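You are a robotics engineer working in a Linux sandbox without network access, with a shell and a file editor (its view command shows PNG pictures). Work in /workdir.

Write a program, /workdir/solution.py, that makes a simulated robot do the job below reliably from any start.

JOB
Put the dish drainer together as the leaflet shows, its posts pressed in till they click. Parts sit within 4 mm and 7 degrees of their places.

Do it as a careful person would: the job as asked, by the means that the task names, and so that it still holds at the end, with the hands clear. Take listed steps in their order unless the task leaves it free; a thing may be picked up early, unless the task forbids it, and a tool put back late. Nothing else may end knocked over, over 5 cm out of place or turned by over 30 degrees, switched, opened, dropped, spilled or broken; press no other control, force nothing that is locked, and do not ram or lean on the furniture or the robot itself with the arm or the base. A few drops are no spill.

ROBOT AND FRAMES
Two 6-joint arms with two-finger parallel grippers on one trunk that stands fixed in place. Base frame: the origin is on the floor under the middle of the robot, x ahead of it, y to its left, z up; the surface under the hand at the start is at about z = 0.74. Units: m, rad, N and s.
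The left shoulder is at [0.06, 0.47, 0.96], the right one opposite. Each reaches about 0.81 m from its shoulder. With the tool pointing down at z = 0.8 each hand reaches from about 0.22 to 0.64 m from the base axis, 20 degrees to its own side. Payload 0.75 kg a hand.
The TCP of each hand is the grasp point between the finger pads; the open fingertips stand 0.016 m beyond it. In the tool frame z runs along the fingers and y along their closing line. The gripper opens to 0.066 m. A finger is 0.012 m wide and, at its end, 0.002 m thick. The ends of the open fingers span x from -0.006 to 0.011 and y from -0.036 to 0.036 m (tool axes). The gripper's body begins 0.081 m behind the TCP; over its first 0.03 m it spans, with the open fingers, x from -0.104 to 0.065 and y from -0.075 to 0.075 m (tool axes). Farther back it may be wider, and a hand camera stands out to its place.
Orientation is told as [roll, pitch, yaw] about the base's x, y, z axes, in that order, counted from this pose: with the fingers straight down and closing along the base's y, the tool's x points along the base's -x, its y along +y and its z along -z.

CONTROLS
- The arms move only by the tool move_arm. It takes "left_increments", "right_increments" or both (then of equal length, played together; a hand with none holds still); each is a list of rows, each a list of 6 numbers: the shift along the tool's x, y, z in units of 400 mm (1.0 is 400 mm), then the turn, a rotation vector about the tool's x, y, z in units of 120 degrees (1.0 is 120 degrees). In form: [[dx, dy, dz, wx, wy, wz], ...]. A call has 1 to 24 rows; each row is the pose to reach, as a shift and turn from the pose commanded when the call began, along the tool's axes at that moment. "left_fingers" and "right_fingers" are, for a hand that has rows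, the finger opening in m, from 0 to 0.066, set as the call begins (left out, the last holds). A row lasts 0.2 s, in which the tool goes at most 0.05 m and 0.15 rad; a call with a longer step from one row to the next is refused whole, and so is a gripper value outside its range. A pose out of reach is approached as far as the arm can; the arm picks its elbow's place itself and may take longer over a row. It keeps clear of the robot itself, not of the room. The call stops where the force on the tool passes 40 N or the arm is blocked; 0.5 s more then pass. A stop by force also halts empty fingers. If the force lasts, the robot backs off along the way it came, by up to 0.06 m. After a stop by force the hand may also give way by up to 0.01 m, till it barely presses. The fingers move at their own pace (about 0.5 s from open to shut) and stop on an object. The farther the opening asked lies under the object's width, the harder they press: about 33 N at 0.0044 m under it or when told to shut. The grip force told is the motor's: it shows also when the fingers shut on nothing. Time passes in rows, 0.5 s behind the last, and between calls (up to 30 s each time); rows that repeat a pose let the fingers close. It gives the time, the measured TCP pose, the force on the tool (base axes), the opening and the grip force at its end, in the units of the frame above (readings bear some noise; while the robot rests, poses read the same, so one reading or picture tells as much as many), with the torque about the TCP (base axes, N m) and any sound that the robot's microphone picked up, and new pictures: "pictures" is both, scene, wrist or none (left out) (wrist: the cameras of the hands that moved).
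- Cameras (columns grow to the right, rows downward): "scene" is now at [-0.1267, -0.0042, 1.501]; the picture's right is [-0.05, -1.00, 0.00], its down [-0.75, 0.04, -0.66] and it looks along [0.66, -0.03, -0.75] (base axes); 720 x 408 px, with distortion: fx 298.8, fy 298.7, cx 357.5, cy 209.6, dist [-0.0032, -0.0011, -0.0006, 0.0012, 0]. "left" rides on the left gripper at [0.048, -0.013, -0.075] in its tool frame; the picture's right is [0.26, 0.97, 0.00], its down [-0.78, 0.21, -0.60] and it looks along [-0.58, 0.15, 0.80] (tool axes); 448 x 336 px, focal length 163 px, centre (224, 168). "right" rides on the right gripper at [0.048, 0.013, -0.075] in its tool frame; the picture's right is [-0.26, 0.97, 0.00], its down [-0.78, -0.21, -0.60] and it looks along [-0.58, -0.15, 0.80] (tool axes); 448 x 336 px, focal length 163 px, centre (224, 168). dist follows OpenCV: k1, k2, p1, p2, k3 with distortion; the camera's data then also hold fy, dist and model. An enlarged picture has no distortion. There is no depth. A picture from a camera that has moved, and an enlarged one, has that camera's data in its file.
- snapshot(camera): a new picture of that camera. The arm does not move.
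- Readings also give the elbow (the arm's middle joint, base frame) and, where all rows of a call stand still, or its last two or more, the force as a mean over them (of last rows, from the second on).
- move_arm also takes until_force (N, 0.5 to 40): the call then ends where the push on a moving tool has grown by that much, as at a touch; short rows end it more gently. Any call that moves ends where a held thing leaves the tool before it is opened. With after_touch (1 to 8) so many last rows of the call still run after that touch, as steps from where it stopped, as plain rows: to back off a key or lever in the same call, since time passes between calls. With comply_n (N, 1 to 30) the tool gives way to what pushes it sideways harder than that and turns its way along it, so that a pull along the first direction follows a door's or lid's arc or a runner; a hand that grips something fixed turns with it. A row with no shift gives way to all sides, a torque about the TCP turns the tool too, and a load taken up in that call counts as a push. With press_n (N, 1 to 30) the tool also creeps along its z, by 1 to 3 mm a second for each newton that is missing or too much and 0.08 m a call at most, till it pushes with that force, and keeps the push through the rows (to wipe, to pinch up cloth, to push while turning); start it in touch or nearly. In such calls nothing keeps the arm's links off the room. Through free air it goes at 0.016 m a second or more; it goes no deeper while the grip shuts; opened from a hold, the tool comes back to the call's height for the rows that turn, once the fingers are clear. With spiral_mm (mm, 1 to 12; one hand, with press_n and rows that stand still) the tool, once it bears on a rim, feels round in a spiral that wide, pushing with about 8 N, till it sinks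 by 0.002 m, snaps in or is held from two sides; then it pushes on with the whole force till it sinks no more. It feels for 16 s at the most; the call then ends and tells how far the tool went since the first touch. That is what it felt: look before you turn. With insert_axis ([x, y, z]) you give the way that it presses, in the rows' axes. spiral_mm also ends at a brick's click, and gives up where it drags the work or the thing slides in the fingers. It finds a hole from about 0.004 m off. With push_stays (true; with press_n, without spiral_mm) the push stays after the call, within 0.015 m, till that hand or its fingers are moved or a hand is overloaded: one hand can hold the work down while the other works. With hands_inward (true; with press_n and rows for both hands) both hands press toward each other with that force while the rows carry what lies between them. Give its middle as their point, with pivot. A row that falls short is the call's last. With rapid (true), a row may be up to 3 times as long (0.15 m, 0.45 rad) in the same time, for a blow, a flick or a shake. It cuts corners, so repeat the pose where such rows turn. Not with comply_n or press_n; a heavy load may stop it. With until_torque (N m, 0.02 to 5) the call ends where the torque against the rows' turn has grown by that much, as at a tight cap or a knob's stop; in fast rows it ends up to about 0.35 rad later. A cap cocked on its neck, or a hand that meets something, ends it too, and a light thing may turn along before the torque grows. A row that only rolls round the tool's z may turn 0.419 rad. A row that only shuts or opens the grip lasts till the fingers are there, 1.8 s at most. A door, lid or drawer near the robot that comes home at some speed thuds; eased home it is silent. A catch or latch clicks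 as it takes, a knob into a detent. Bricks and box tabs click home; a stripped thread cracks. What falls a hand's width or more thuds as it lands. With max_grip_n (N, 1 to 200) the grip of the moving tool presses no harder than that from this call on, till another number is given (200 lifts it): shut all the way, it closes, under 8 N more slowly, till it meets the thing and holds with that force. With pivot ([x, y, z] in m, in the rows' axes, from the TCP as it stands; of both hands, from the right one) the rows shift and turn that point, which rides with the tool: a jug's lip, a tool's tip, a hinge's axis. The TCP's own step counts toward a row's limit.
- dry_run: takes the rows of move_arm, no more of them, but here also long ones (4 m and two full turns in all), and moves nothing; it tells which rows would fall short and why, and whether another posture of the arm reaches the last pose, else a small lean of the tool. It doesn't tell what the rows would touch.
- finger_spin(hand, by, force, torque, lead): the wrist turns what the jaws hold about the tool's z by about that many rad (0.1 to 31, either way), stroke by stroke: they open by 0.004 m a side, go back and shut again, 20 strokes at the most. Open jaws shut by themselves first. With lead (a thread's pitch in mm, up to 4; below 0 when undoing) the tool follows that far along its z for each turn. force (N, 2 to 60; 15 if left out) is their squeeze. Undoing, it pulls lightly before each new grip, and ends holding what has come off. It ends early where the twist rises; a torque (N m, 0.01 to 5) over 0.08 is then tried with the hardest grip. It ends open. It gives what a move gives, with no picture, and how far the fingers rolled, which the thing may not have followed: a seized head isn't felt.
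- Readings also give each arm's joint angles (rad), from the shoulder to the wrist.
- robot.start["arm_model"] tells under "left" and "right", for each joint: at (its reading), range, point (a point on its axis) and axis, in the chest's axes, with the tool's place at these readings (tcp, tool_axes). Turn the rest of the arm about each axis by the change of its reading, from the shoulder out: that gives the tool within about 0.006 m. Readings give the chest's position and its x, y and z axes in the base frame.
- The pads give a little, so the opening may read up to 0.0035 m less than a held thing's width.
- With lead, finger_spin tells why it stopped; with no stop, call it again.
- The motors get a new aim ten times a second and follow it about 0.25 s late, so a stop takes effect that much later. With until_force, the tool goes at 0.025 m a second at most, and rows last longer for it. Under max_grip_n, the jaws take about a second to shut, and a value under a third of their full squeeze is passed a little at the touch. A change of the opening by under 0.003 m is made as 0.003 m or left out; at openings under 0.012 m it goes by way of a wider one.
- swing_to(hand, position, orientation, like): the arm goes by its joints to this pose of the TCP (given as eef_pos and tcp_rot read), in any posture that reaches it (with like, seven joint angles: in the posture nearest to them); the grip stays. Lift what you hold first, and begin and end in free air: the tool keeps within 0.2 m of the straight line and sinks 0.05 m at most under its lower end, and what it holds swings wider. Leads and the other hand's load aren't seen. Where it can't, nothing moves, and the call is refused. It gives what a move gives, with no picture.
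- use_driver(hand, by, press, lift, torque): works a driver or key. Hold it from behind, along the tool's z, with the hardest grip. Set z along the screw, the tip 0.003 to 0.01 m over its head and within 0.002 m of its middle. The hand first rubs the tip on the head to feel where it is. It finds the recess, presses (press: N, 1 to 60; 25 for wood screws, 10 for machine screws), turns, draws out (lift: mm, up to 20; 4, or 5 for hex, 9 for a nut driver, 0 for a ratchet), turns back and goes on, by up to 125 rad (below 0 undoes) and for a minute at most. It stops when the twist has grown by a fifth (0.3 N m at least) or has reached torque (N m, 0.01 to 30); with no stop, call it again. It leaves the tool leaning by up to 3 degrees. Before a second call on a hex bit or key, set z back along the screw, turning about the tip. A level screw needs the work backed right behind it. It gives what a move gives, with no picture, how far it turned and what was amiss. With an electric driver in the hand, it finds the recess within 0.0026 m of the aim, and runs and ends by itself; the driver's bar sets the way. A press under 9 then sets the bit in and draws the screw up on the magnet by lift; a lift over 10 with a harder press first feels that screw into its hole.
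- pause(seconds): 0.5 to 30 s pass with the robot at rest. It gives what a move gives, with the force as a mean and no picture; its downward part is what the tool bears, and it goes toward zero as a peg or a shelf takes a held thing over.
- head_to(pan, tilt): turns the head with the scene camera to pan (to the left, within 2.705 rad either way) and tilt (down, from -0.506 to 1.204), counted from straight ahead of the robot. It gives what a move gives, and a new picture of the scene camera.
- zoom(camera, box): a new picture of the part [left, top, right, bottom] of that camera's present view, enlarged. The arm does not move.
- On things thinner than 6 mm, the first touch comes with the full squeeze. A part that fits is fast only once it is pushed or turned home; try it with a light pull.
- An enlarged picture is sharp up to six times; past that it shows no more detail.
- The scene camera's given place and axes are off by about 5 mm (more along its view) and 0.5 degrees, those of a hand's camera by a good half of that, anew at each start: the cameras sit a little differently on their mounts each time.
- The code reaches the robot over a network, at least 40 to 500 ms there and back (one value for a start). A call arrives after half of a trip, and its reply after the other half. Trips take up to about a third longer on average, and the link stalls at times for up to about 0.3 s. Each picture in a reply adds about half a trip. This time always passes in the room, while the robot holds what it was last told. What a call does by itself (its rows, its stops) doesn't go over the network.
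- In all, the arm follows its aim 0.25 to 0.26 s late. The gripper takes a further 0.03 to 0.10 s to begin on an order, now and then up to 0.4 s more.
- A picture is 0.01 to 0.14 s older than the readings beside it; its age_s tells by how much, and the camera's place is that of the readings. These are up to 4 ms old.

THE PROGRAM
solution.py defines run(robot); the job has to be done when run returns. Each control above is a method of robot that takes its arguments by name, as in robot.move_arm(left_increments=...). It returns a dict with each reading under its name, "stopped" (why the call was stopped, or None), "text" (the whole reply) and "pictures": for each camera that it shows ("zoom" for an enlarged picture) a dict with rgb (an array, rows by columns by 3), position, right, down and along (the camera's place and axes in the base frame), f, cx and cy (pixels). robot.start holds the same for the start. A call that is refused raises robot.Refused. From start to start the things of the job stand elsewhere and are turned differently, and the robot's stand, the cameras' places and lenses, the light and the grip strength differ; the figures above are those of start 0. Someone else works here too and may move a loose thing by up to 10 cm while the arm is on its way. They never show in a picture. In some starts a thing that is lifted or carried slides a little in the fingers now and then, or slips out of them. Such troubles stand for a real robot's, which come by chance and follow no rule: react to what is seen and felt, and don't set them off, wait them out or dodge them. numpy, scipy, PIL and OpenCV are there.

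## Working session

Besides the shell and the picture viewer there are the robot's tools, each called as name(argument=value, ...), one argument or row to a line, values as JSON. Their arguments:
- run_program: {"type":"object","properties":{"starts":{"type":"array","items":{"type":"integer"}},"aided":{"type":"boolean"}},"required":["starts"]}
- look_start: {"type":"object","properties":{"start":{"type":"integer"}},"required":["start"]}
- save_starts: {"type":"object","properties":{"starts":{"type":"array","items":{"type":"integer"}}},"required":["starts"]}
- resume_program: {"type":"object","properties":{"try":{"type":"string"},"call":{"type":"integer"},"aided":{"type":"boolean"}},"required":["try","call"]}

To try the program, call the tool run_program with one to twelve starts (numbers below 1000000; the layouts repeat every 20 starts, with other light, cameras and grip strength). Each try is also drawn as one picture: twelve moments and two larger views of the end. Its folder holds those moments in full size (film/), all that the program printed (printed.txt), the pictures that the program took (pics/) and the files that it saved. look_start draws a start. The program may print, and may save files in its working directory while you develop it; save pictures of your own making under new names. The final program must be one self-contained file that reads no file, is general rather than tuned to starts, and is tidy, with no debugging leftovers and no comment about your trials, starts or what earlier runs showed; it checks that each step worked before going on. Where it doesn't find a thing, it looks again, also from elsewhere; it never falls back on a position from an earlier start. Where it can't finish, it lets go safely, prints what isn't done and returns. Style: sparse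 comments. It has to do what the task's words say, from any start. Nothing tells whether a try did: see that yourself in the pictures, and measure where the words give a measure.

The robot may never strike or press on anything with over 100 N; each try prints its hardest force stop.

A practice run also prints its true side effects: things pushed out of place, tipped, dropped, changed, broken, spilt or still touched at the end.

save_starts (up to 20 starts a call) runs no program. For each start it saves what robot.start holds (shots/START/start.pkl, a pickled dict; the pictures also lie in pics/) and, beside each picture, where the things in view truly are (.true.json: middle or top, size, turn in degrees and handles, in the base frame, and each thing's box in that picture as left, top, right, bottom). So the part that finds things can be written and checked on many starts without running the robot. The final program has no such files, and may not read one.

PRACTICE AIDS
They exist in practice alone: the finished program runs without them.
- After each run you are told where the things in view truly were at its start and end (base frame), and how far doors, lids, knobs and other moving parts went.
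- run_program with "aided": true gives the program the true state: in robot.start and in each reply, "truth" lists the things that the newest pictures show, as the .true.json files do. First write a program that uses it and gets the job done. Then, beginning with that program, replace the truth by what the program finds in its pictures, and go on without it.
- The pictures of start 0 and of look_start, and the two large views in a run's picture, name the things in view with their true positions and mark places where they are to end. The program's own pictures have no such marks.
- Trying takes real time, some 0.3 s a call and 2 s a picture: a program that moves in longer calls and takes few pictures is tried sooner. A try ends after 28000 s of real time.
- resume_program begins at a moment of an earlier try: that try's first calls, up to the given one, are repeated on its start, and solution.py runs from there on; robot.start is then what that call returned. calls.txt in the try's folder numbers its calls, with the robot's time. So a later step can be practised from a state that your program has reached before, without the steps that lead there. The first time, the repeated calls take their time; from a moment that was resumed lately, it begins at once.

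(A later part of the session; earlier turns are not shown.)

run_program(
  starts=[67,71,77,79,70,78,44,55],
)

```text
start 67: the program ran to its end; ended at 753 s after 490 calls; force stops 0; side effects: none; picture: runs/030_start67/film.png
truly, at the start (base frame, m): drainer base middle [0.399, 0.123, 0.753], turned 96.0 degrees; plate hoop middle [0.409, 0.527, 0.794], turned -90.0 degrees; plate hoop middle [0.409, 0.491, 0.794], turned -90.0 degrees; plate hoop middle [0.41, 0.455, 0.794], turned -90.0 degrees; plate hoop middle [0.41, 0.419, 0.794], turned -90.0 degrees; plate hoop middle [0.41, 0.383, 0.794], turned -90.0 degrees; plate hoop middle [0.41, 0.347, 0.794], turned -90.0 degrees; teal cutlery cup middle [0.418, -0.318, 0.789], turned -167.0 degrees; cup divider middle [0.414, -0.1, 0.8], turned -90.0 degrees; cup divider middle [0.362, -0.101, 0.8], turned -90.0 degrees; yellow sponge dish middle [0.356, -0.199, 0.763], turned 87.0 degrees; teal glass post middle [0.519, -0.103, 0.807], turned -90.0 degrees; teal glass post middle [0.519, -0.159, 0.807], turned -90.0 degrees; teal glass post middle [0.519, -0.215, 0.807], turned -90.0 degrees; teal glass post middle [0.519, -0.271, 0.807], turned -90.0 degrees; folded teal t-shirt middle [0.405, -0.655, 0.771], turned -89.0 degrees
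truly, at the end (base frame, m): drainer base middle [0.399, 0.123, 0.753], turned 96.0 degrees; plate hoop middle [0.431, 0.133, 0.792], turned 95.0 degrees; plate hoop middle [0.434, 0.103, 0.792], turned 96.0 degrees; plate hoop middle [0.437, 0.073, 0.792], turned 95.0 degrees; plate hoop middle [0.439, 0.043, 0.792], turned 96.0 degrees; plate hoop middle [0.442, 0.013, 0.792], turned 96.0 degrees; plate hoop middle [0.445, -0.016, 0.792], turned 96.0 degrees; teal cutlery cup middle [0.418, -0.318, 0.789], turned -167.0 degrees; cup divider middle [0.414, -0.1, 0.8], turned -90.0 degrees; cup divider middle [0.364, -0.101, 0.8], turned -90.0 degrees; yellow sponge dish middle [0.213, 0.002, 0.753], turned 176.0 degrees; teal glass post middle [0.519, -0.103, 0.807], turned -90.0 degrees; teal glass post middle [0.519, -0.159, 0.807], turned -90.0 degrees; teal glass post middle [0.519, -0.215, 0.807], turned -90.0 degrees; teal glass post middle [0.519, -0.271, 0.807], turned -90.0 degrees; hoop board middle [0.408, 0.438, 0.758], turned -90.0 degrees
  86 PLACED hoop 1 [ 0.07 -0.29  0.11]
 145 PLACED hoop 2 [ 0.52 -0.09  0.33]
 193 PLACED hoop 3 [ 0.48 -0.01  0.16]
 250 PLACED hoop 4 [ 0.87 -0.18  0.63]
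 307 PLACED hoop 5 [0.43 0.01 0.48]
 363 PLACED hoop 6 [0.43 0.06 0.34]
 387 TROUBLE the sponge dish is not seen in the hand
 400 ADRIFT [  0.22  66.87  12.22  21.75 -89.91 -15.25] [ 0.4 -3.4  2.6]
 409 ADRIFT [  0.5   70.74  40.02  21.71 -77.14 -22.47] [0.4 0.  2.8]
 420 ADRIFT [  6.76  90.18  44.12  16.93 -83.32 -27.56] [-0.2 -0.9 -3.7]
 427 ADRIFT [ 11.71  47.88  14.92   7.12 -90.78  -7.28] [ 1.  -1.4  2.4]
 434 ADRIFT [ 12.92  95.26  23.48  19.18 -91.29 -19.6 ] [1.  0.7 3.2]
 440 ADRIFT [ 12.62  80.23  24.31  18.38 -76.5  -18.35] [ 0.7 -2.5  1.2]
 448 ADRIFT [ 20.47 105.59  34.11  19.8  -84.61 -15.72] [ 1.  -0.4  2.2]
 457 TROUBLE the sponge dish is not seen in its place
 477 FOUND sponge dish [ 0.38 -0.1   0.77] [-73.89  73.03  66.47]
 478 TROUBLE no hand can bring the sponge dish to its place
 484 TROUBLE no hand can bring the sponge dish to its place
 490 TROUBLE no hand can bring the sponge dish to its place
Stopped: no hand can bring the sponge dish to its place.
Not done: sponge dish, cutlery cup, divider 1, divider 2, post 1, post 2, post 3, post 4.
 490 cpu 68 calls 491

start 71: the program ran to its end; ended at 1249 s after 597 calls; force stops 0; side effects: none; picture: runs/030_start71/film.png
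truly, at the start (base frame, m): drainer base middle [0.4, 0.003, 0.753], turned -88.0 degrees; plate hoop middle [0.353, 0.424, 0.794], turned -84.0 degrees; plate hoop middle [0.357, 0.388, 0.794], turned -84.0 degrees; plate hoop middle [0.361, 0.352, 0.794], turned -84.0 degrees; plate hoop middle [0.365, 0.317, 0.794], turned -84.0 degrees; plate hoop middle [0.369, 0.281, 0.794], turned -84.0 degrees; plate hoop middle [0.373, 0.245, 0.794], turned -84.0 degrees; teal cutlery cup middle [0.28, -0.416, 0.789], turned -94.0 degrees; cup divider middle [0.387, -0.232, 0.8], turned -89.0 degrees; cup divider middle [0.335, -0.233, 0.8], turned -89.0 degrees; yellow sponge dish middle [0.388, -0.317, 0.763], turned -89.0 degrees; teal glass post middle [0.492, -0.233, 0.807], turned -89.0 degrees; teal glass post middle [0.493, -0.289, 0.807], turned -89.0 degrees; teal glass post middle [0.494, -0.345, 0.807], turned -89.0 degrees; teal glass post middle [0.495, -0.401, 0.807], turned -89.0 degrees; hoop board middle [0.363, 0.335, 0.758], turned -84.0 degrees
truly, at the end (base frame, m): drainer base middle [0.399, 0.002, 0.753], turned -89.0 degrees; plate hoop middle [0.364, 0.145, 0.792], turned 91.0 degrees; plate hoop middle [0.365, 0.115, 0.792], turned -89.0 degrees; plate hoop middle [0.366, 0.085, 0.792], turned 91.0 degrees; plate hoop middle [0.366, 0.055, 0.792], turned 91.0 degrees; plate hoop middle [0.367, 0.025, 0.792], turned 91.0 degrees; plate hoop middle [0.368, -0.005, 0.792], turned 92.0 degrees; teal cutlery cup middle [0.247, -0.487, 0.768], turned 62.0 degrees; cup divider middle [0.387, -0.232, 0.8], turned -89.0 degrees; cup divider middle [0.335, -0.233, 0.8], turned -89.0 degrees; yellow sponge dish middle [0.369, -0.054, 0.761],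 turned 92.0 degrees; teal glass post middle [0.492, -0.233, 0.807], turned -89.0 degrees; teal glass post middle [0.493, -0.289, 0.807], turned -89.0 degrees; teal glass post middle [0.494, -0.345, 0.807], turned -89.0 degrees; teal glass post middle [0.495, -0.401, 0.807], turned -89.0 degrees; hoop board middle [0.365, 0.336, 0.758], turned -83.0 degrees
  90 PLACED hoop 1 [ 0.62 -0.07  0.04]
 146 PLACED hoop 2 [ 0.33 -0.06  0.38]
 183 PLACED hoop 3 [ 0.88 -0.34  0.36]
 183 TROUBLE the hoop 3 binds in its seat
 248 PLACED hoop 3 [ 0.72 -0.11  0.42]
 302 PLACED hoop 4 [ 0.97 -0.13  0.41]
 364 PLACED hoop 5 [ 0.38 -0.    0.17]
 415 PLACED hoop 6 [0.2  0.01 0.45]
 463 PLACED sponge dish [0.93 0.01 0.54]
 476 TROUBLE the cutlery cup has slipped out of the fingers
 506 TROUBLE the cutlery cup was not found
 536 TROUBLE the cutlery cup was not found
 568 TROUBLE the cutlery cup was not found
 596 TROUBLE the cutlery cup was not found
Stopped: the cutlery cup was not found.
Not done: cutlery cup, divider 1, divider 2, post 1, post 2, post 3, post 4.
 597 cpu 422 calls 598

start 77: the program ran to its end; ended at 1295 s after 891 calls; force stops 0; side effects: none; picture: runs/030_start77/film.png
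truly, at the start (base frame, m): drainer base middle [0.43, 0.015, 0.753], turned -90.0 degrees; plate hoop middle [0.442, 0.427, 0.794], turned -99.0 degrees; plate hoop middle [0.436, 0.392, 0.794], turned -99.0 degrees; plate hoop middle [0.43, 0.356, 0.794], turned -99.0 degrees; plate hoop middle [0.424, 0.321, 0.794], turned -99.0 degrees; plate hoop middle [0.418, 0.285, 0.794], turned -99.0 degrees; plate hoop middle [0.412, 0.25, 0.794], turned -99.0 degrees; teal cutlery cup middle [0.337, -0.431, 0.788], turned -162.0 degrees; cup divider middle [0.393, -0.207, 0.8], turned -88.0 degrees; cup divider middle [0.341, -0.208, 0.8], turned -88.0 degrees; yellow sponge dish middle [0.395, -0.292, 0.763], turned -88.0 degrees; teal glass post middle [0.498, -0.207, 0.807], turned -88.0 degrees; teal glass post middle [0.5, -0.263, 0.807], turned -88.0 degrees; teal glass post middle [0.501, -0.319, 0.807], turned -88.0 degrees; teal glass post middle [0.503, -0.375, 0.807], turned -88.0 degrees; post board middle [0.415, -0.294, 0.754], turned -88.0 degrees
truly, at the end (base frame, m): drainer base middle [0.429, 0.015, 0.753], turned -90.0 degrees; plate hoop middle [0.397, 0.158, 0.792], turned 90.0 degrees; plate hoop middle [0.397, 0.128, 0.792], turned -90.0 degrees; plate hoop middle [0.397, 0.098, 0.792], turned 90.0 degrees; plate hoop middle [0.397, 0.068, 0.792], turned 90.0 degrees; plate hoop middle [0.397, 0.038, 0.792], turned 90.0 degrees; plate hoop middle [0.397, 0.008, 0.792], turned 90.0 degrees; teal cutlery cup middle [0.396, -0.11, 0.788], turned 90.0 degrees; cup divider middle [0.413, -0.11, 0.802], turned -90.0 degrees; cup divider middle [0.379, -0.11, 0.802], turned -90.0 degrees; yellow sponge dish middle [0.397, -0.042, 0.761],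 turned -90.0 degrees; teal glass post middle [0.503, 0.141, 0.806], turned 47.0 degrees; teal glass post middle [0.503, 0.057, 0.806], turned 43.0 degrees; teal glass post middle [0.503, -0.027, 0.806], turned 96.0 degrees; teal glass post middle [0.503, -0.111, 0.806], turned -40.0 degrees; hoop board middle [0.43, 0.338, 0.758], turned -100.0 degrees
  91 PLACED hoop 1 [0.52 0.1  0.79]
 146 PLACED hoop 2 [ 0.34 -0.12  0.04]
 200 PLACED hoop 3 [ 0.24 -0.03  0.01]
 259 PLACED hoop 4 [0.32 0.09 1.  ]
 313 PLACED hoop 5 [ 0.33 -0.23  0.17]
 389 PLACED hoop 6 [0.52 0.01 0.5 ]
 435 PLACED sponge dish [0.86 0.31 1.02]
 473 PLACED cutlery cup [ 0.33 -0.51  0.46]
 531 PLACED divider 2 [0.43 0.1  0.47]
 583 PLACED divider 1 [0.54 0.01 0.26]
 639 PLACED post 1 [0.13 0.5  0.16]
 701 PLACED post 1 [ 0.24 -0.05  0.45]
 756 PLACED post 2 [ 0.4  -0.06  0.5 ]
 810 PLACED post 3 [ 0.12 -0.15  0.26]
 871 PLACED post 4 [0.84 0.1  0.13]
The dish drainer is put together.
 891 cpu 76 calls 892

start 79: the program ran to its end; ended at 1373 s after 1010 calls; force stops 0; side effects: drainer divider on the floor; picture: runs/030_start79/film.png
truly, at the start (base frame, m): drainer base middle [0.486, 0.016, 0.753], turned -89.0 degrees; plate hoop middle [0.452, 0.431, 0.794], turned -95.0 degrees; plate hoop middle [0.449, 0.395, 0.794], turned -95.0 degrees; plate hoop middle [0.446, 0.359, 0.794], turned -95.0 degrees; plate hoop middle [0.442, 0.323, 0.794], turned -95.0 degrees; plate hoop middle [0.439, 0.287, 0.794], turned -95.0 degrees; plate hoop middle [0.436, 0.252, 0.794], turned -95.0 degrees; teal cutlery cup middle [0.45, -0.405, 0.79], turned -22.0 degrees; cup divider middle [0.486, -0.216, 0.8], turned -84.0 degrees; cup divider middle [0.434, -0.222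, 0.8], turned -84.0 degrees; yellow sponge dish middle [0.383, -0.265, 0.762], turned -4.0 degrees; teal glass post middle [0.591, -0.208, 0.807], turned -84.0 degrees; teal glass post middle [0.596, -0.264, 0.807], turned -84.0 degrees; teal glass post middle [0.602, -0.32, 0.807], turned -84.0 degrees; teal glass post middle [0.608, -0.375, 0.807], turned -84.0 degrees; post board middle [0.515, -0.302, 0.754], turned -84.0 degrees
truly, at the end (base frame, m): drainer base middle [0.487, 0.016, 0.753], turned -89.0 degrees; plate hoop middle [0.451, 0.159, 0.792], turned 91.0 degrees; plate hoop middle [0.452, 0.128, 0.792], turned 91.0 degrees; plate hoop middle [0.453, 0.098, 0.792], turned 91.0 degrees; plate hoop middle [0.454, 0.068, 0.792], turned 91.0 degrees; plate hoop middle [0.454, 0.038, 0.792], turned 91.0 degrees; plate hoop middle [0.455, 0.01, 0.792], turned 91.0 degrees; teal cutlery cup middle [0.498, -0.106, 0.802], turned 106.0 degrees; cup divider middle [0.513, -0.102, 0.816], turned 106.0 degrees; cup divider middle [-0.597, -0.541, 0.001], turned -62.0 degrees; yellow sponge dish middle [0.455, -0.041, 0.761], turned -89.0 degrees; teal glass post middle [0.588, -0.209, 0.807], turned -83.0 degrees; teal glass post middle [0.594, -0.264, 0.807], turned -83.0 degrees; teal glass post middle [0.6, -0.32, 0.807], turned -83.0 degrees; teal glass post middle [0.607, -0.376, 0.807], turned -83.0 degrees; hoop board middle [0.443, 0.342, 0.758], turned -95.0 degrees
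  89 PLACED hoop 1 [ 1.04 -0.06  2.06]
 144 PLACED hoop 2 [ 0.33 -0.02  0.14]
 201 PLACED hoop 3 [0.31 0.04 0.28]
 261 PLACED hoop 4 [0.47 0.1  0.14]
 316 PLACED hoop 5 [ 0.65 -0.03  1.03]
 372 PLACED hoop 6 [ 0.6  -0.08  0.65]
 422 PLACED sponge dish [1.22 0.43 0.82]
 466 PLACED cutlery cup [ 0.51 -0.7   0.27]
 525 PLACED divider 2 [0.33 0.01 0.49]
 571 TROUBLE the cutlery cup has been moved
 591 FOUND cutlery cup [ 0.46 -0.14  0.76] [  0.17   0.04 104.19]
 725 TROUBLE the divider 1 does not go in
 843 TROUBLE the divider 1 does not go in
 969 TROUBLE the divider 1 does not go in
 977 TROUBLE the divider 1 cannot be brought to its place
 983 TROUBLE the divider 1 cannot be brought to its place
Stopped: the divider 1 cannot be brought to its place.
Not done: cutlery cup, divider 1, post 1, post 2, post 3, post 4.
1010 cpu 108 calls 1011

start 70: the program ran to its end; ended at 1711 s after 1014 calls; force stops 0; side effects: none; picture: runs/030_start70/film.png
truly, at the start (base frame, m): drainer base middle [0.527, 0.012, 0.753], turned -93.0 degrees; plate hoop middle [0.526, 0.426, 0.794], turned -89.0 degrees; plate hoop middle [0.526, 0.39, 0.794], turned -89.0 degrees; plate hoop middle [0.527, 0.354, 0.794], turned -89.0 degrees; plate hoop middle [0.528, 0.318, 0.794], turned -89.0 degrees; plate hoop middle [0.528, 0.282, 0.794], turned -89.0 degrees; plate hoop middle [0.529, 0.246, 0.794], turned -89.0 degrees; teal cutlery cup middle [0.453, -0.418, 0.79], turned 165.0 degrees; cup divider middle [0.503, -0.213, 0.8], turned -92.0 degrees; cup divider middle [0.451, -0.211, 0.8], turned -92.0 degrees; yellow sponge dish middle [0.39, -0.296, 0.761], turned 68.0 degrees; teal glass post middle [0.608, -0.219, 0.807], turned -92.0 degrees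; teal glass post middle [0.606, -0.275, 0.807], turned -92.0 degrees; teal glass post middle [0.604, -0.331, 0.807], turned -92.0 degrees; teal glass post middle [0.602, -0.387, 0.807], turned -92.0 degrees; hoop board middle [0.527, 0.336, 0.758], turned -89.0 degrees
truly, at the end (base frame, m): drainer base middle [0.524, 0.01, 0.753], turned -93.0 degrees; plate hoop middle [0.501, 0.154, 0.792], turned -93.0 degrees; plate hoop middle [0.499, 0.124, 0.792], turned -93.0 degrees; plate hoop middle [0.497, 0.094, 0.792], turned -93.0 degrees; plate hoop middle [0.496, 0.064, 0.792], turned -93.0 degrees; plate hoop middle [0.494, 0.036, 0.792], turned -93.0 degrees; plate hoop middle [0.492, 0.003, 0.792], turned -93.0 degrees; teal cutlery cup middle [0.485, -0.112, 0.788], turned -93.0 degrees; cup divider middle [0.502, -0.113, 0.802], turned 87.0 degrees; cup divider middle [0.468, -0.112, 0.802], turned -93.0 degrees; yellow sponge dish middle [0.489, -0.045, 0.761], turned -93.0 degrees; teal glass post middle [0.605, 0.131, 0.806], turned 10.0 degrees; teal glass post middle [0.601, 0.047, 0.806], turned 18.0 degrees; teal glass post middle [0.596, -0.036, 0.806], turned -4.0 degrees; teal glass post middle [0.591, -0.12, 0.806], turned -43.0 degrees; hoop board middle [0.516, 0.339, 0.758], turned -88.0 degrees
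  85 PLACED hoop 1 [ 0.29 -0.11  0.11]
 136 PLACED hoop 2 [ 0.44 -0.11  0.53]
 191 PLACED hoop 3 [0.5  0.06 0.25]
 246 PLACED hoop 4 [0.64 0.07 0.39]
 297 PLACED hoop 5 [ 0.29 -0.01  0.25]
 352 PLACED hoop 6 [ 0.98 -0.12  0.69]
 401 PLACED sponge dish [ 1.22 -0.37  0.3 ]
 443 PLACED cutlery cup [ 0.44 -0.38  0.8 ]
 502 PLACED divider 2 [0.69 0.28 0.3 ]
 567 PLACED divider 1 [0.71 0.03 0.41]
 647 PLACED post 1 [0.38 0.92 0.23]
 706 PLACED post 1 [0.56 0.19 0.55]
 825 TROUBLE the post 2 is not seen in its place
 858 TROUBLE the hand did not get hold of the post 3
 930 PLACED post 3 [0.76 0.05 0.33]
 994 PLACED post 4 [ 0.18 -0.2   0.57]
The dish drainer is put together.
1014 cpu 80 calls 1015

start 78: the program ran to its end; ended at 1254 s after 856 calls; force stops 0; side effects: none; picture: runs/030_start78/film.png
truly, at the start (base frame, m): drainer base middle [0.399, 0.018, 0.753], turned -98.0 degrees; plate hoop middle [0.41, 0.425, 0.794], turned -90.0 degrees; plate hoop middle [0.41, 0.389, 0.794], turned -90.0 degrees; plate hoop middle [0.41, 0.353, 0.794], turned -90.0 degrees; plate hoop middle [0.41, 0.317, 0.794], turned -90.0 degrees; plate hoop middle [0.41, 0.281, 0.794], turned -90.0 degrees; plate hoop middle [0.41, 0.245, 0.794], turned -90.0 degrees; teal cutlery cup middle [0.421, -0.419, 0.79], turned 149.0 degrees; cup divider middle [0.401, -0.232, 0.8], turned -90.0 degrees; cup divider middle [0.349, -0.232, 0.8], turned -90.0 degrees; yellow sponge dish middle [0.443, -0.253, 0.763], turned -177.0 degrees; teal glass post middle [0.506, -0.235, 0.807], turned -90.0 degrees; teal glass post middle [0.506, -0.291, 0.807], turned -90.0 degrees; teal glass post middle [0.507, -0.347, 0.807], turned -90.0 degrees; teal glass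 post middle [0.507, -0.403, 0.807], turned -90.0 degrees; post board middle [0.422, -0.32, 0.754], turned -90.0 degrees
truly, at the end (base frame, m): drainer base middle [0.395, 0.014, 0.753], turned -99.0 degrees; plate hoop middle [0.386, 0.16, 0.792], turned -99.0 degrees; plate hoop middle [0.381, 0.13, 0.792], turned 81.0 degrees; plate hoop middle [0.376, 0.101, 0.792], turned 81.0 degrees; plate hoop middle [0.372, 0.071, 0.792], turned 81.0 degrees; plate hoop middle [0.366, 0.04, 0.792], turned 81.0 degrees; plate hoop middle [0.362, 0.012, 0.792], turned 81.0 degrees; teal cutlery cup middle [0.344, -0.103, 0.788], turned -99.0 degrees; cup divider middle [0.36, -0.106, 0.802], turned -99.0 degrees; cup divider middle [0.327, -0.1, 0.802], turned 81.0 degrees; yellow sponge dish middle [0.355, -0.036, 0.761], turned -99.0 degrees; teal glass post middle [0.488, 0.126, 0.806], turned 37.0 degrees; teal glass post middle [0.474, 0.044, 0.806], turned 60.0 degrees; teal glass post middle [0.461, -0.039, 0.806], turned 110.0 degrees; teal glass post middle [0.448, -0.122, 0.806], turned -49.0 degrees; hoop board middle [0.411, 0.336, 0.758], turned -90.0 degrees
  89 PLACED hoop 1 [ 0.62 -0.03  1.01]
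 144 PLACED hoop 2 [ 0.1  -0.06  0.09]
 201 PLACED hoop 3 [ 0.43 -0.03  0.12]
 256 PLACED hoop 4 [0.21 0.3  1.8 ]
 314 PLACED hoop 5 [0.7  0.06 0.16]
 370 PLACED hoop 6 [ 0.65 -0.16  0.33]
 415 PLACED sponge dish [ 0.83 -0.18  0.49]
 456 PLACED cutlery cup [ 0.71 -0.3   0.1 ]
 510 PLACED divider 2 [0.51 0.1  0.21]
 566 PLACED divider 1 [ 0.85 -0.24  0.62]
 645 PLACED post 1 [1.51 0.15 0.57]
 699 PLACED post 2 [0.77 0.05 0.49]
 779 PLACED post 3 [ 0.25 -0.18  0.2 ]
 837 PLACED post 4 [1.04 0.27 0.71]
The dish drainer is put together.
 856 cpu 75 calls 857

start 44: the program ran to its end; ended at 1311 s after 922 calls; force stops 0; side effects: none; picture: runs/030_start44/film.png
truly, at the start (base frame, m): drainer base middle [0.49, 0.016, 0.753], turned -88.0 degrees; plate hoop middle [0.446, 0.423, 0.794], turned -84.0 degrees; plate hoop middle [0.45, 0.388, 0.794], turned -84.0 degrees; plate hoop middle [0.453, 0.352, 0.794], turned -84.0 degrees; plate hoop middle [0.457, 0.316, 0.794], turned -84.0 degrees; plate hoop middle [0.461, 0.28, 0.794], turned -84.0 degrees; plate hoop middle [0.464, 0.244, 0.794], turned -84.0 degrees; teal cutlery cup middle [0.407, -0.425, 0.788], turned -140.0 degrees; cup divider middle [0.44, -0.205, 0.8], turned -92.0 degrees; cup divider middle [0.388, -0.203, 0.8], turned -92.0 degrees; yellow sponge dish middle [0.438, -0.29, 0.763], turned -92.0 degrees; teal glass post middle [0.545, -0.211, 0.807], turned -92.0 degrees; teal glass post middle [0.543, -0.267, 0.807], turned -92.0 degrees; teal glass post middle [0.542, -0.323, 0.807], turned -92.0 degrees; teal glass post middle [0.54, -0.379, 0.807], turned -92.0 degrees; hoop board middle [0.455, 0.334, 0.758], turned -84.0 degrees
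truly, at the end (base frame, m): drainer base middle [0.482, -0.002, 0.753], turned -90.0 degrees; plate hoop middle [0.45, 0.141, 0.792], turned 90.0 degrees; plate hoop middle [0.45, 0.111, 0.792], turned 90.0 degrees; plate hoop middle [0.45, 0.081, 0.792], turned 90.0 degrees; plate hoop middle [0.45, 0.051, 0.792], turned -90.0 degrees; plate hoop middle [0.45, 0.021, 0.792], turned -90.0 degrees; plate hoop middle [0.45, -0.011, 0.792], turned 90.0 degrees; teal cutlery cup middle [0.45, -0.126, 0.788], turned -90.0 degrees; cup divider middle [0.467, -0.127, 0.802], turned 90.0 degrees; cup divider middle [0.433, -0.126, 0.802], turned 90.0 degrees; yellow sponge dish middle [0.45, -0.058, 0.761], turned -89.0 degrees; teal glass post middle [0.556, 0.124, 0.806], turned -51.0 degrees; teal glass post middle [0.556, 0.04, 0.806], turned 34.0 degrees; teal glass post middle [0.556, -0.044, 0.806], turned 40.0 degrees; teal glass post middle [0.556, -0.128, 0.806], turned -66.0 degrees; hoop board middle [0.453, 0.335, 0.758], turned -86.0 degrees
  86 PLACED hoop 1 [ 0.31 -0.14  0.23]
 143 PLACED hoop 2 [ 0.14 -0.2   0.22]
 194 PLACED hoop 3 [0.6  0.08 0.15]
 251 PLACED hoop 4 [ 0.47 -0.05  0.29]
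 306 PLACED hoop 5 [ 0.29 -0.    0.24]
 366 PLACED hoop 6 [0.51 0.04 2.08]
 412 PLACED sponge dish [ 1.13 -0.29  0.33]
 455 PLACED cutlery cup [ 0.67 -0.35  0.28]
 511 PLACED divider 2 [0.51 0.39 0.28]
 570 PLACED divider 1 [0.3  0.06 0.42]
 629 PLACED post 1 [0.15 0.89 0.15]
 691 PLACED post 1 [ 1.43 -0.13  0.09]
 776 TROUBLE the post 2 is not seen in its place
 846 PLACED post 3 [ 0.72 -0.15  0.77]
 902 PLACED post 4 [0.21 0.12 0.45]
The dish drainer is put together.
 922 cpu 76 calls 923

start 55: the program ran to its end; ended at 1197 s after 925 calls; force stops 0; side effects: none; picture: runs/030_start55/film.png
truly, at the start (base frame, m): drainer base middle [0.496, 0.015, 0.753], turned -90.0 degrees; plate hoop middle [0.42, 0.426, 0.794], turned -84.0 degrees; plate hoop middle [0.424, 0.391, 0.794], turned -84.0 degrees; plate hoop middle [0.428, 0.355, 0.794], turned -84.0 degrees; plate hoop middle [0.432, 0.319, 0.794], turned -84.0 degrees; plate hoop middle [0.436, 0.283, 0.794], turned -84.0 degrees; plate hoop middle [0.44, 0.247, 0.794], turned -84.0 degrees; teal cutlery cup middle [0.399, -0.401, 0.79], turned -2.0 degrees; cup divider middle [0.442, -0.21, 0.8], turned -86.0 degrees; cup divider middle [0.39, -0.214, 0.8], turned -86.0 degrees; yellow sponge dish middle [0.495, -0.313, 0.763], turned 166.0 degrees; teal glass post middle [0.547, -0.205, 0.807], turned -86.0 degrees; teal glass post middle [0.551, -0.261, 0.807], turned -86.0 degrees; teal glass post middle [0.555, -0.317, 0.807], turned -86.0 degrees; teal glass post middle [0.559, -0.372, 0.807], turned -86.0 degrees; folded teal t-shirt middle [0.455, -0.755, 0.771], turned -89.0 degrees
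truly, at the end (base frame, m): drainer base middle [0.494, -0.013, 0.753], turned -88.0 degrees; plate hoop middle [0.456, 0.127, 0.792], turned 92.0 degrees; plate hoop middle [0.457, 0.099, 0.792], turned 92.0 degrees; plate hoop middle [0.459, 0.069, 0.792], turned 92.0 degrees; plate hoop middle [0.46, 0.039, 0.792], turned 92.0 degrees; plate hoop middle [0.461, 0.009, 0.792], turned 92.0 degrees; plate hoop middle [0.462, -0.023, 0.792], turned 92.0 degrees; teal cutlery cup middle [0.467, -0.138, 0.788], turned -87.0 degrees; cup divider middle [0.485, -0.138, 0.802], turned 93.0 degrees; cup divider middle [0.45, -0.139, 0.802], turned 93.0 degrees; yellow sponge dish middle [0.464, -0.07, 0.761], turned 93.0 degrees; teal glass post middle [0.563, 0.116, 0.806], turned -35.0 degrees; teal glass post middle [0.566, 0.032, 0.806], turned 21.0 degrees; teal glass post middle [0.57, -0.052, 0.806], turned 43.0 degrees; teal glass post middle [0.573, -0.136, 0.806], turned -57.0 degrees; hoop board middle [0.433, 0.339, 0.758], turned -84.0 degrees
  89 PLACED hoop 1 [ 0.58 -0.09  0.32]
 144 PLACED hoop 2 [ 1.59 -0.05  1.97]
 200 PLACED hoop 3 [ 0.98 -0.04  0.4 ]
 253 PLACED hoop 4 [0.12 0.   0.06]
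 322 PLACED hoop 5 [ 0.75 -0.17  0.41]
 379 PLACED hoop 6 [0.27 0.02 0.46]
 423 PLACED sponge dish [ 0.75 -0.02  0.85]
 464 PLACED cutlery cup [ 0.36 -0.01  0.33]
 499 TROUBLE the cutlery cup has been moved
 536 PLACED divider 2 [0.08 0.16 0.1 ]
 591 PLACED divider 1 [ 0.42 -0.22  0.37]
 664 PLACED post 1 [0.26 0.95 0.53]
 728 PLACED post 1 [0.38 0.26 0.2 ]
 790 PLACED post 2 [0.55 0.07 0.22]
 842 PLACED post 3 [0.32 0.37 0.07]
 905 PLACED post 4 [ 0.12 -0.06  0.31]
The dish drainer is put together.
 925 cpu 77 calls 926
```

```bash
cd /workdir; ls; ls dev; wc -l dev/s*.py dev/d_log.py solution.py
```

```text
dev
pics
runs
shots
solution.py
start0
a1.py
a10.py
a2.py
a3.py
a4.py
a5.py
a6.py
a7.py
a8.py
a9.py
b1.py
b2.py
b3.py
c1.py
c2.py
c3.py
c4.py
c5.py
c6.py
c7.py
cal1.pkl
cat.py
d1.py
d2.py
d3.py
d4.py
d5.py
d6.py
d7.py
d_log.py
e1.py
e2.py
e3.py
e4.py
ed.py
f1.py
f2.py
f3.py
f4.py
f5.py
f6.py
f7.py
f8.py
f9.py
h1.py
kin0.py
m0.py
mk.sh
nn.py
off.py
old
r1.py
s1_core.py
s2_models.py
s3_belief.py
s4_rig.py
s5_plan.py
s6_find.py
s7_job.py
slides.py
sol_023.py
st.py
t1.py
t2.py
t3.py
t4.py
t5.py
t6.py
t7.py
t8.py
t9.py
u.py
v1.py
v2.py
v3.py
v4.py
w1.py
x1.py
x2.py
x3.py
x4.py
x5.py
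x6.py
x_lib.py
   410 dev/s1_core.py
   326 dev/s2_models.py
   218 dev/s3_belief.py
   270 dev/s4_rig.py
   188 dev/s5_plan.py
   158 dev/s6_find.py
   534 dev/s7_job.py
    13 dev/slides.py
  2065 dev/sol_023.py
    10 dev/st.py
    47 dev/d_log.py
  2151 solution.py
  6390 total
```

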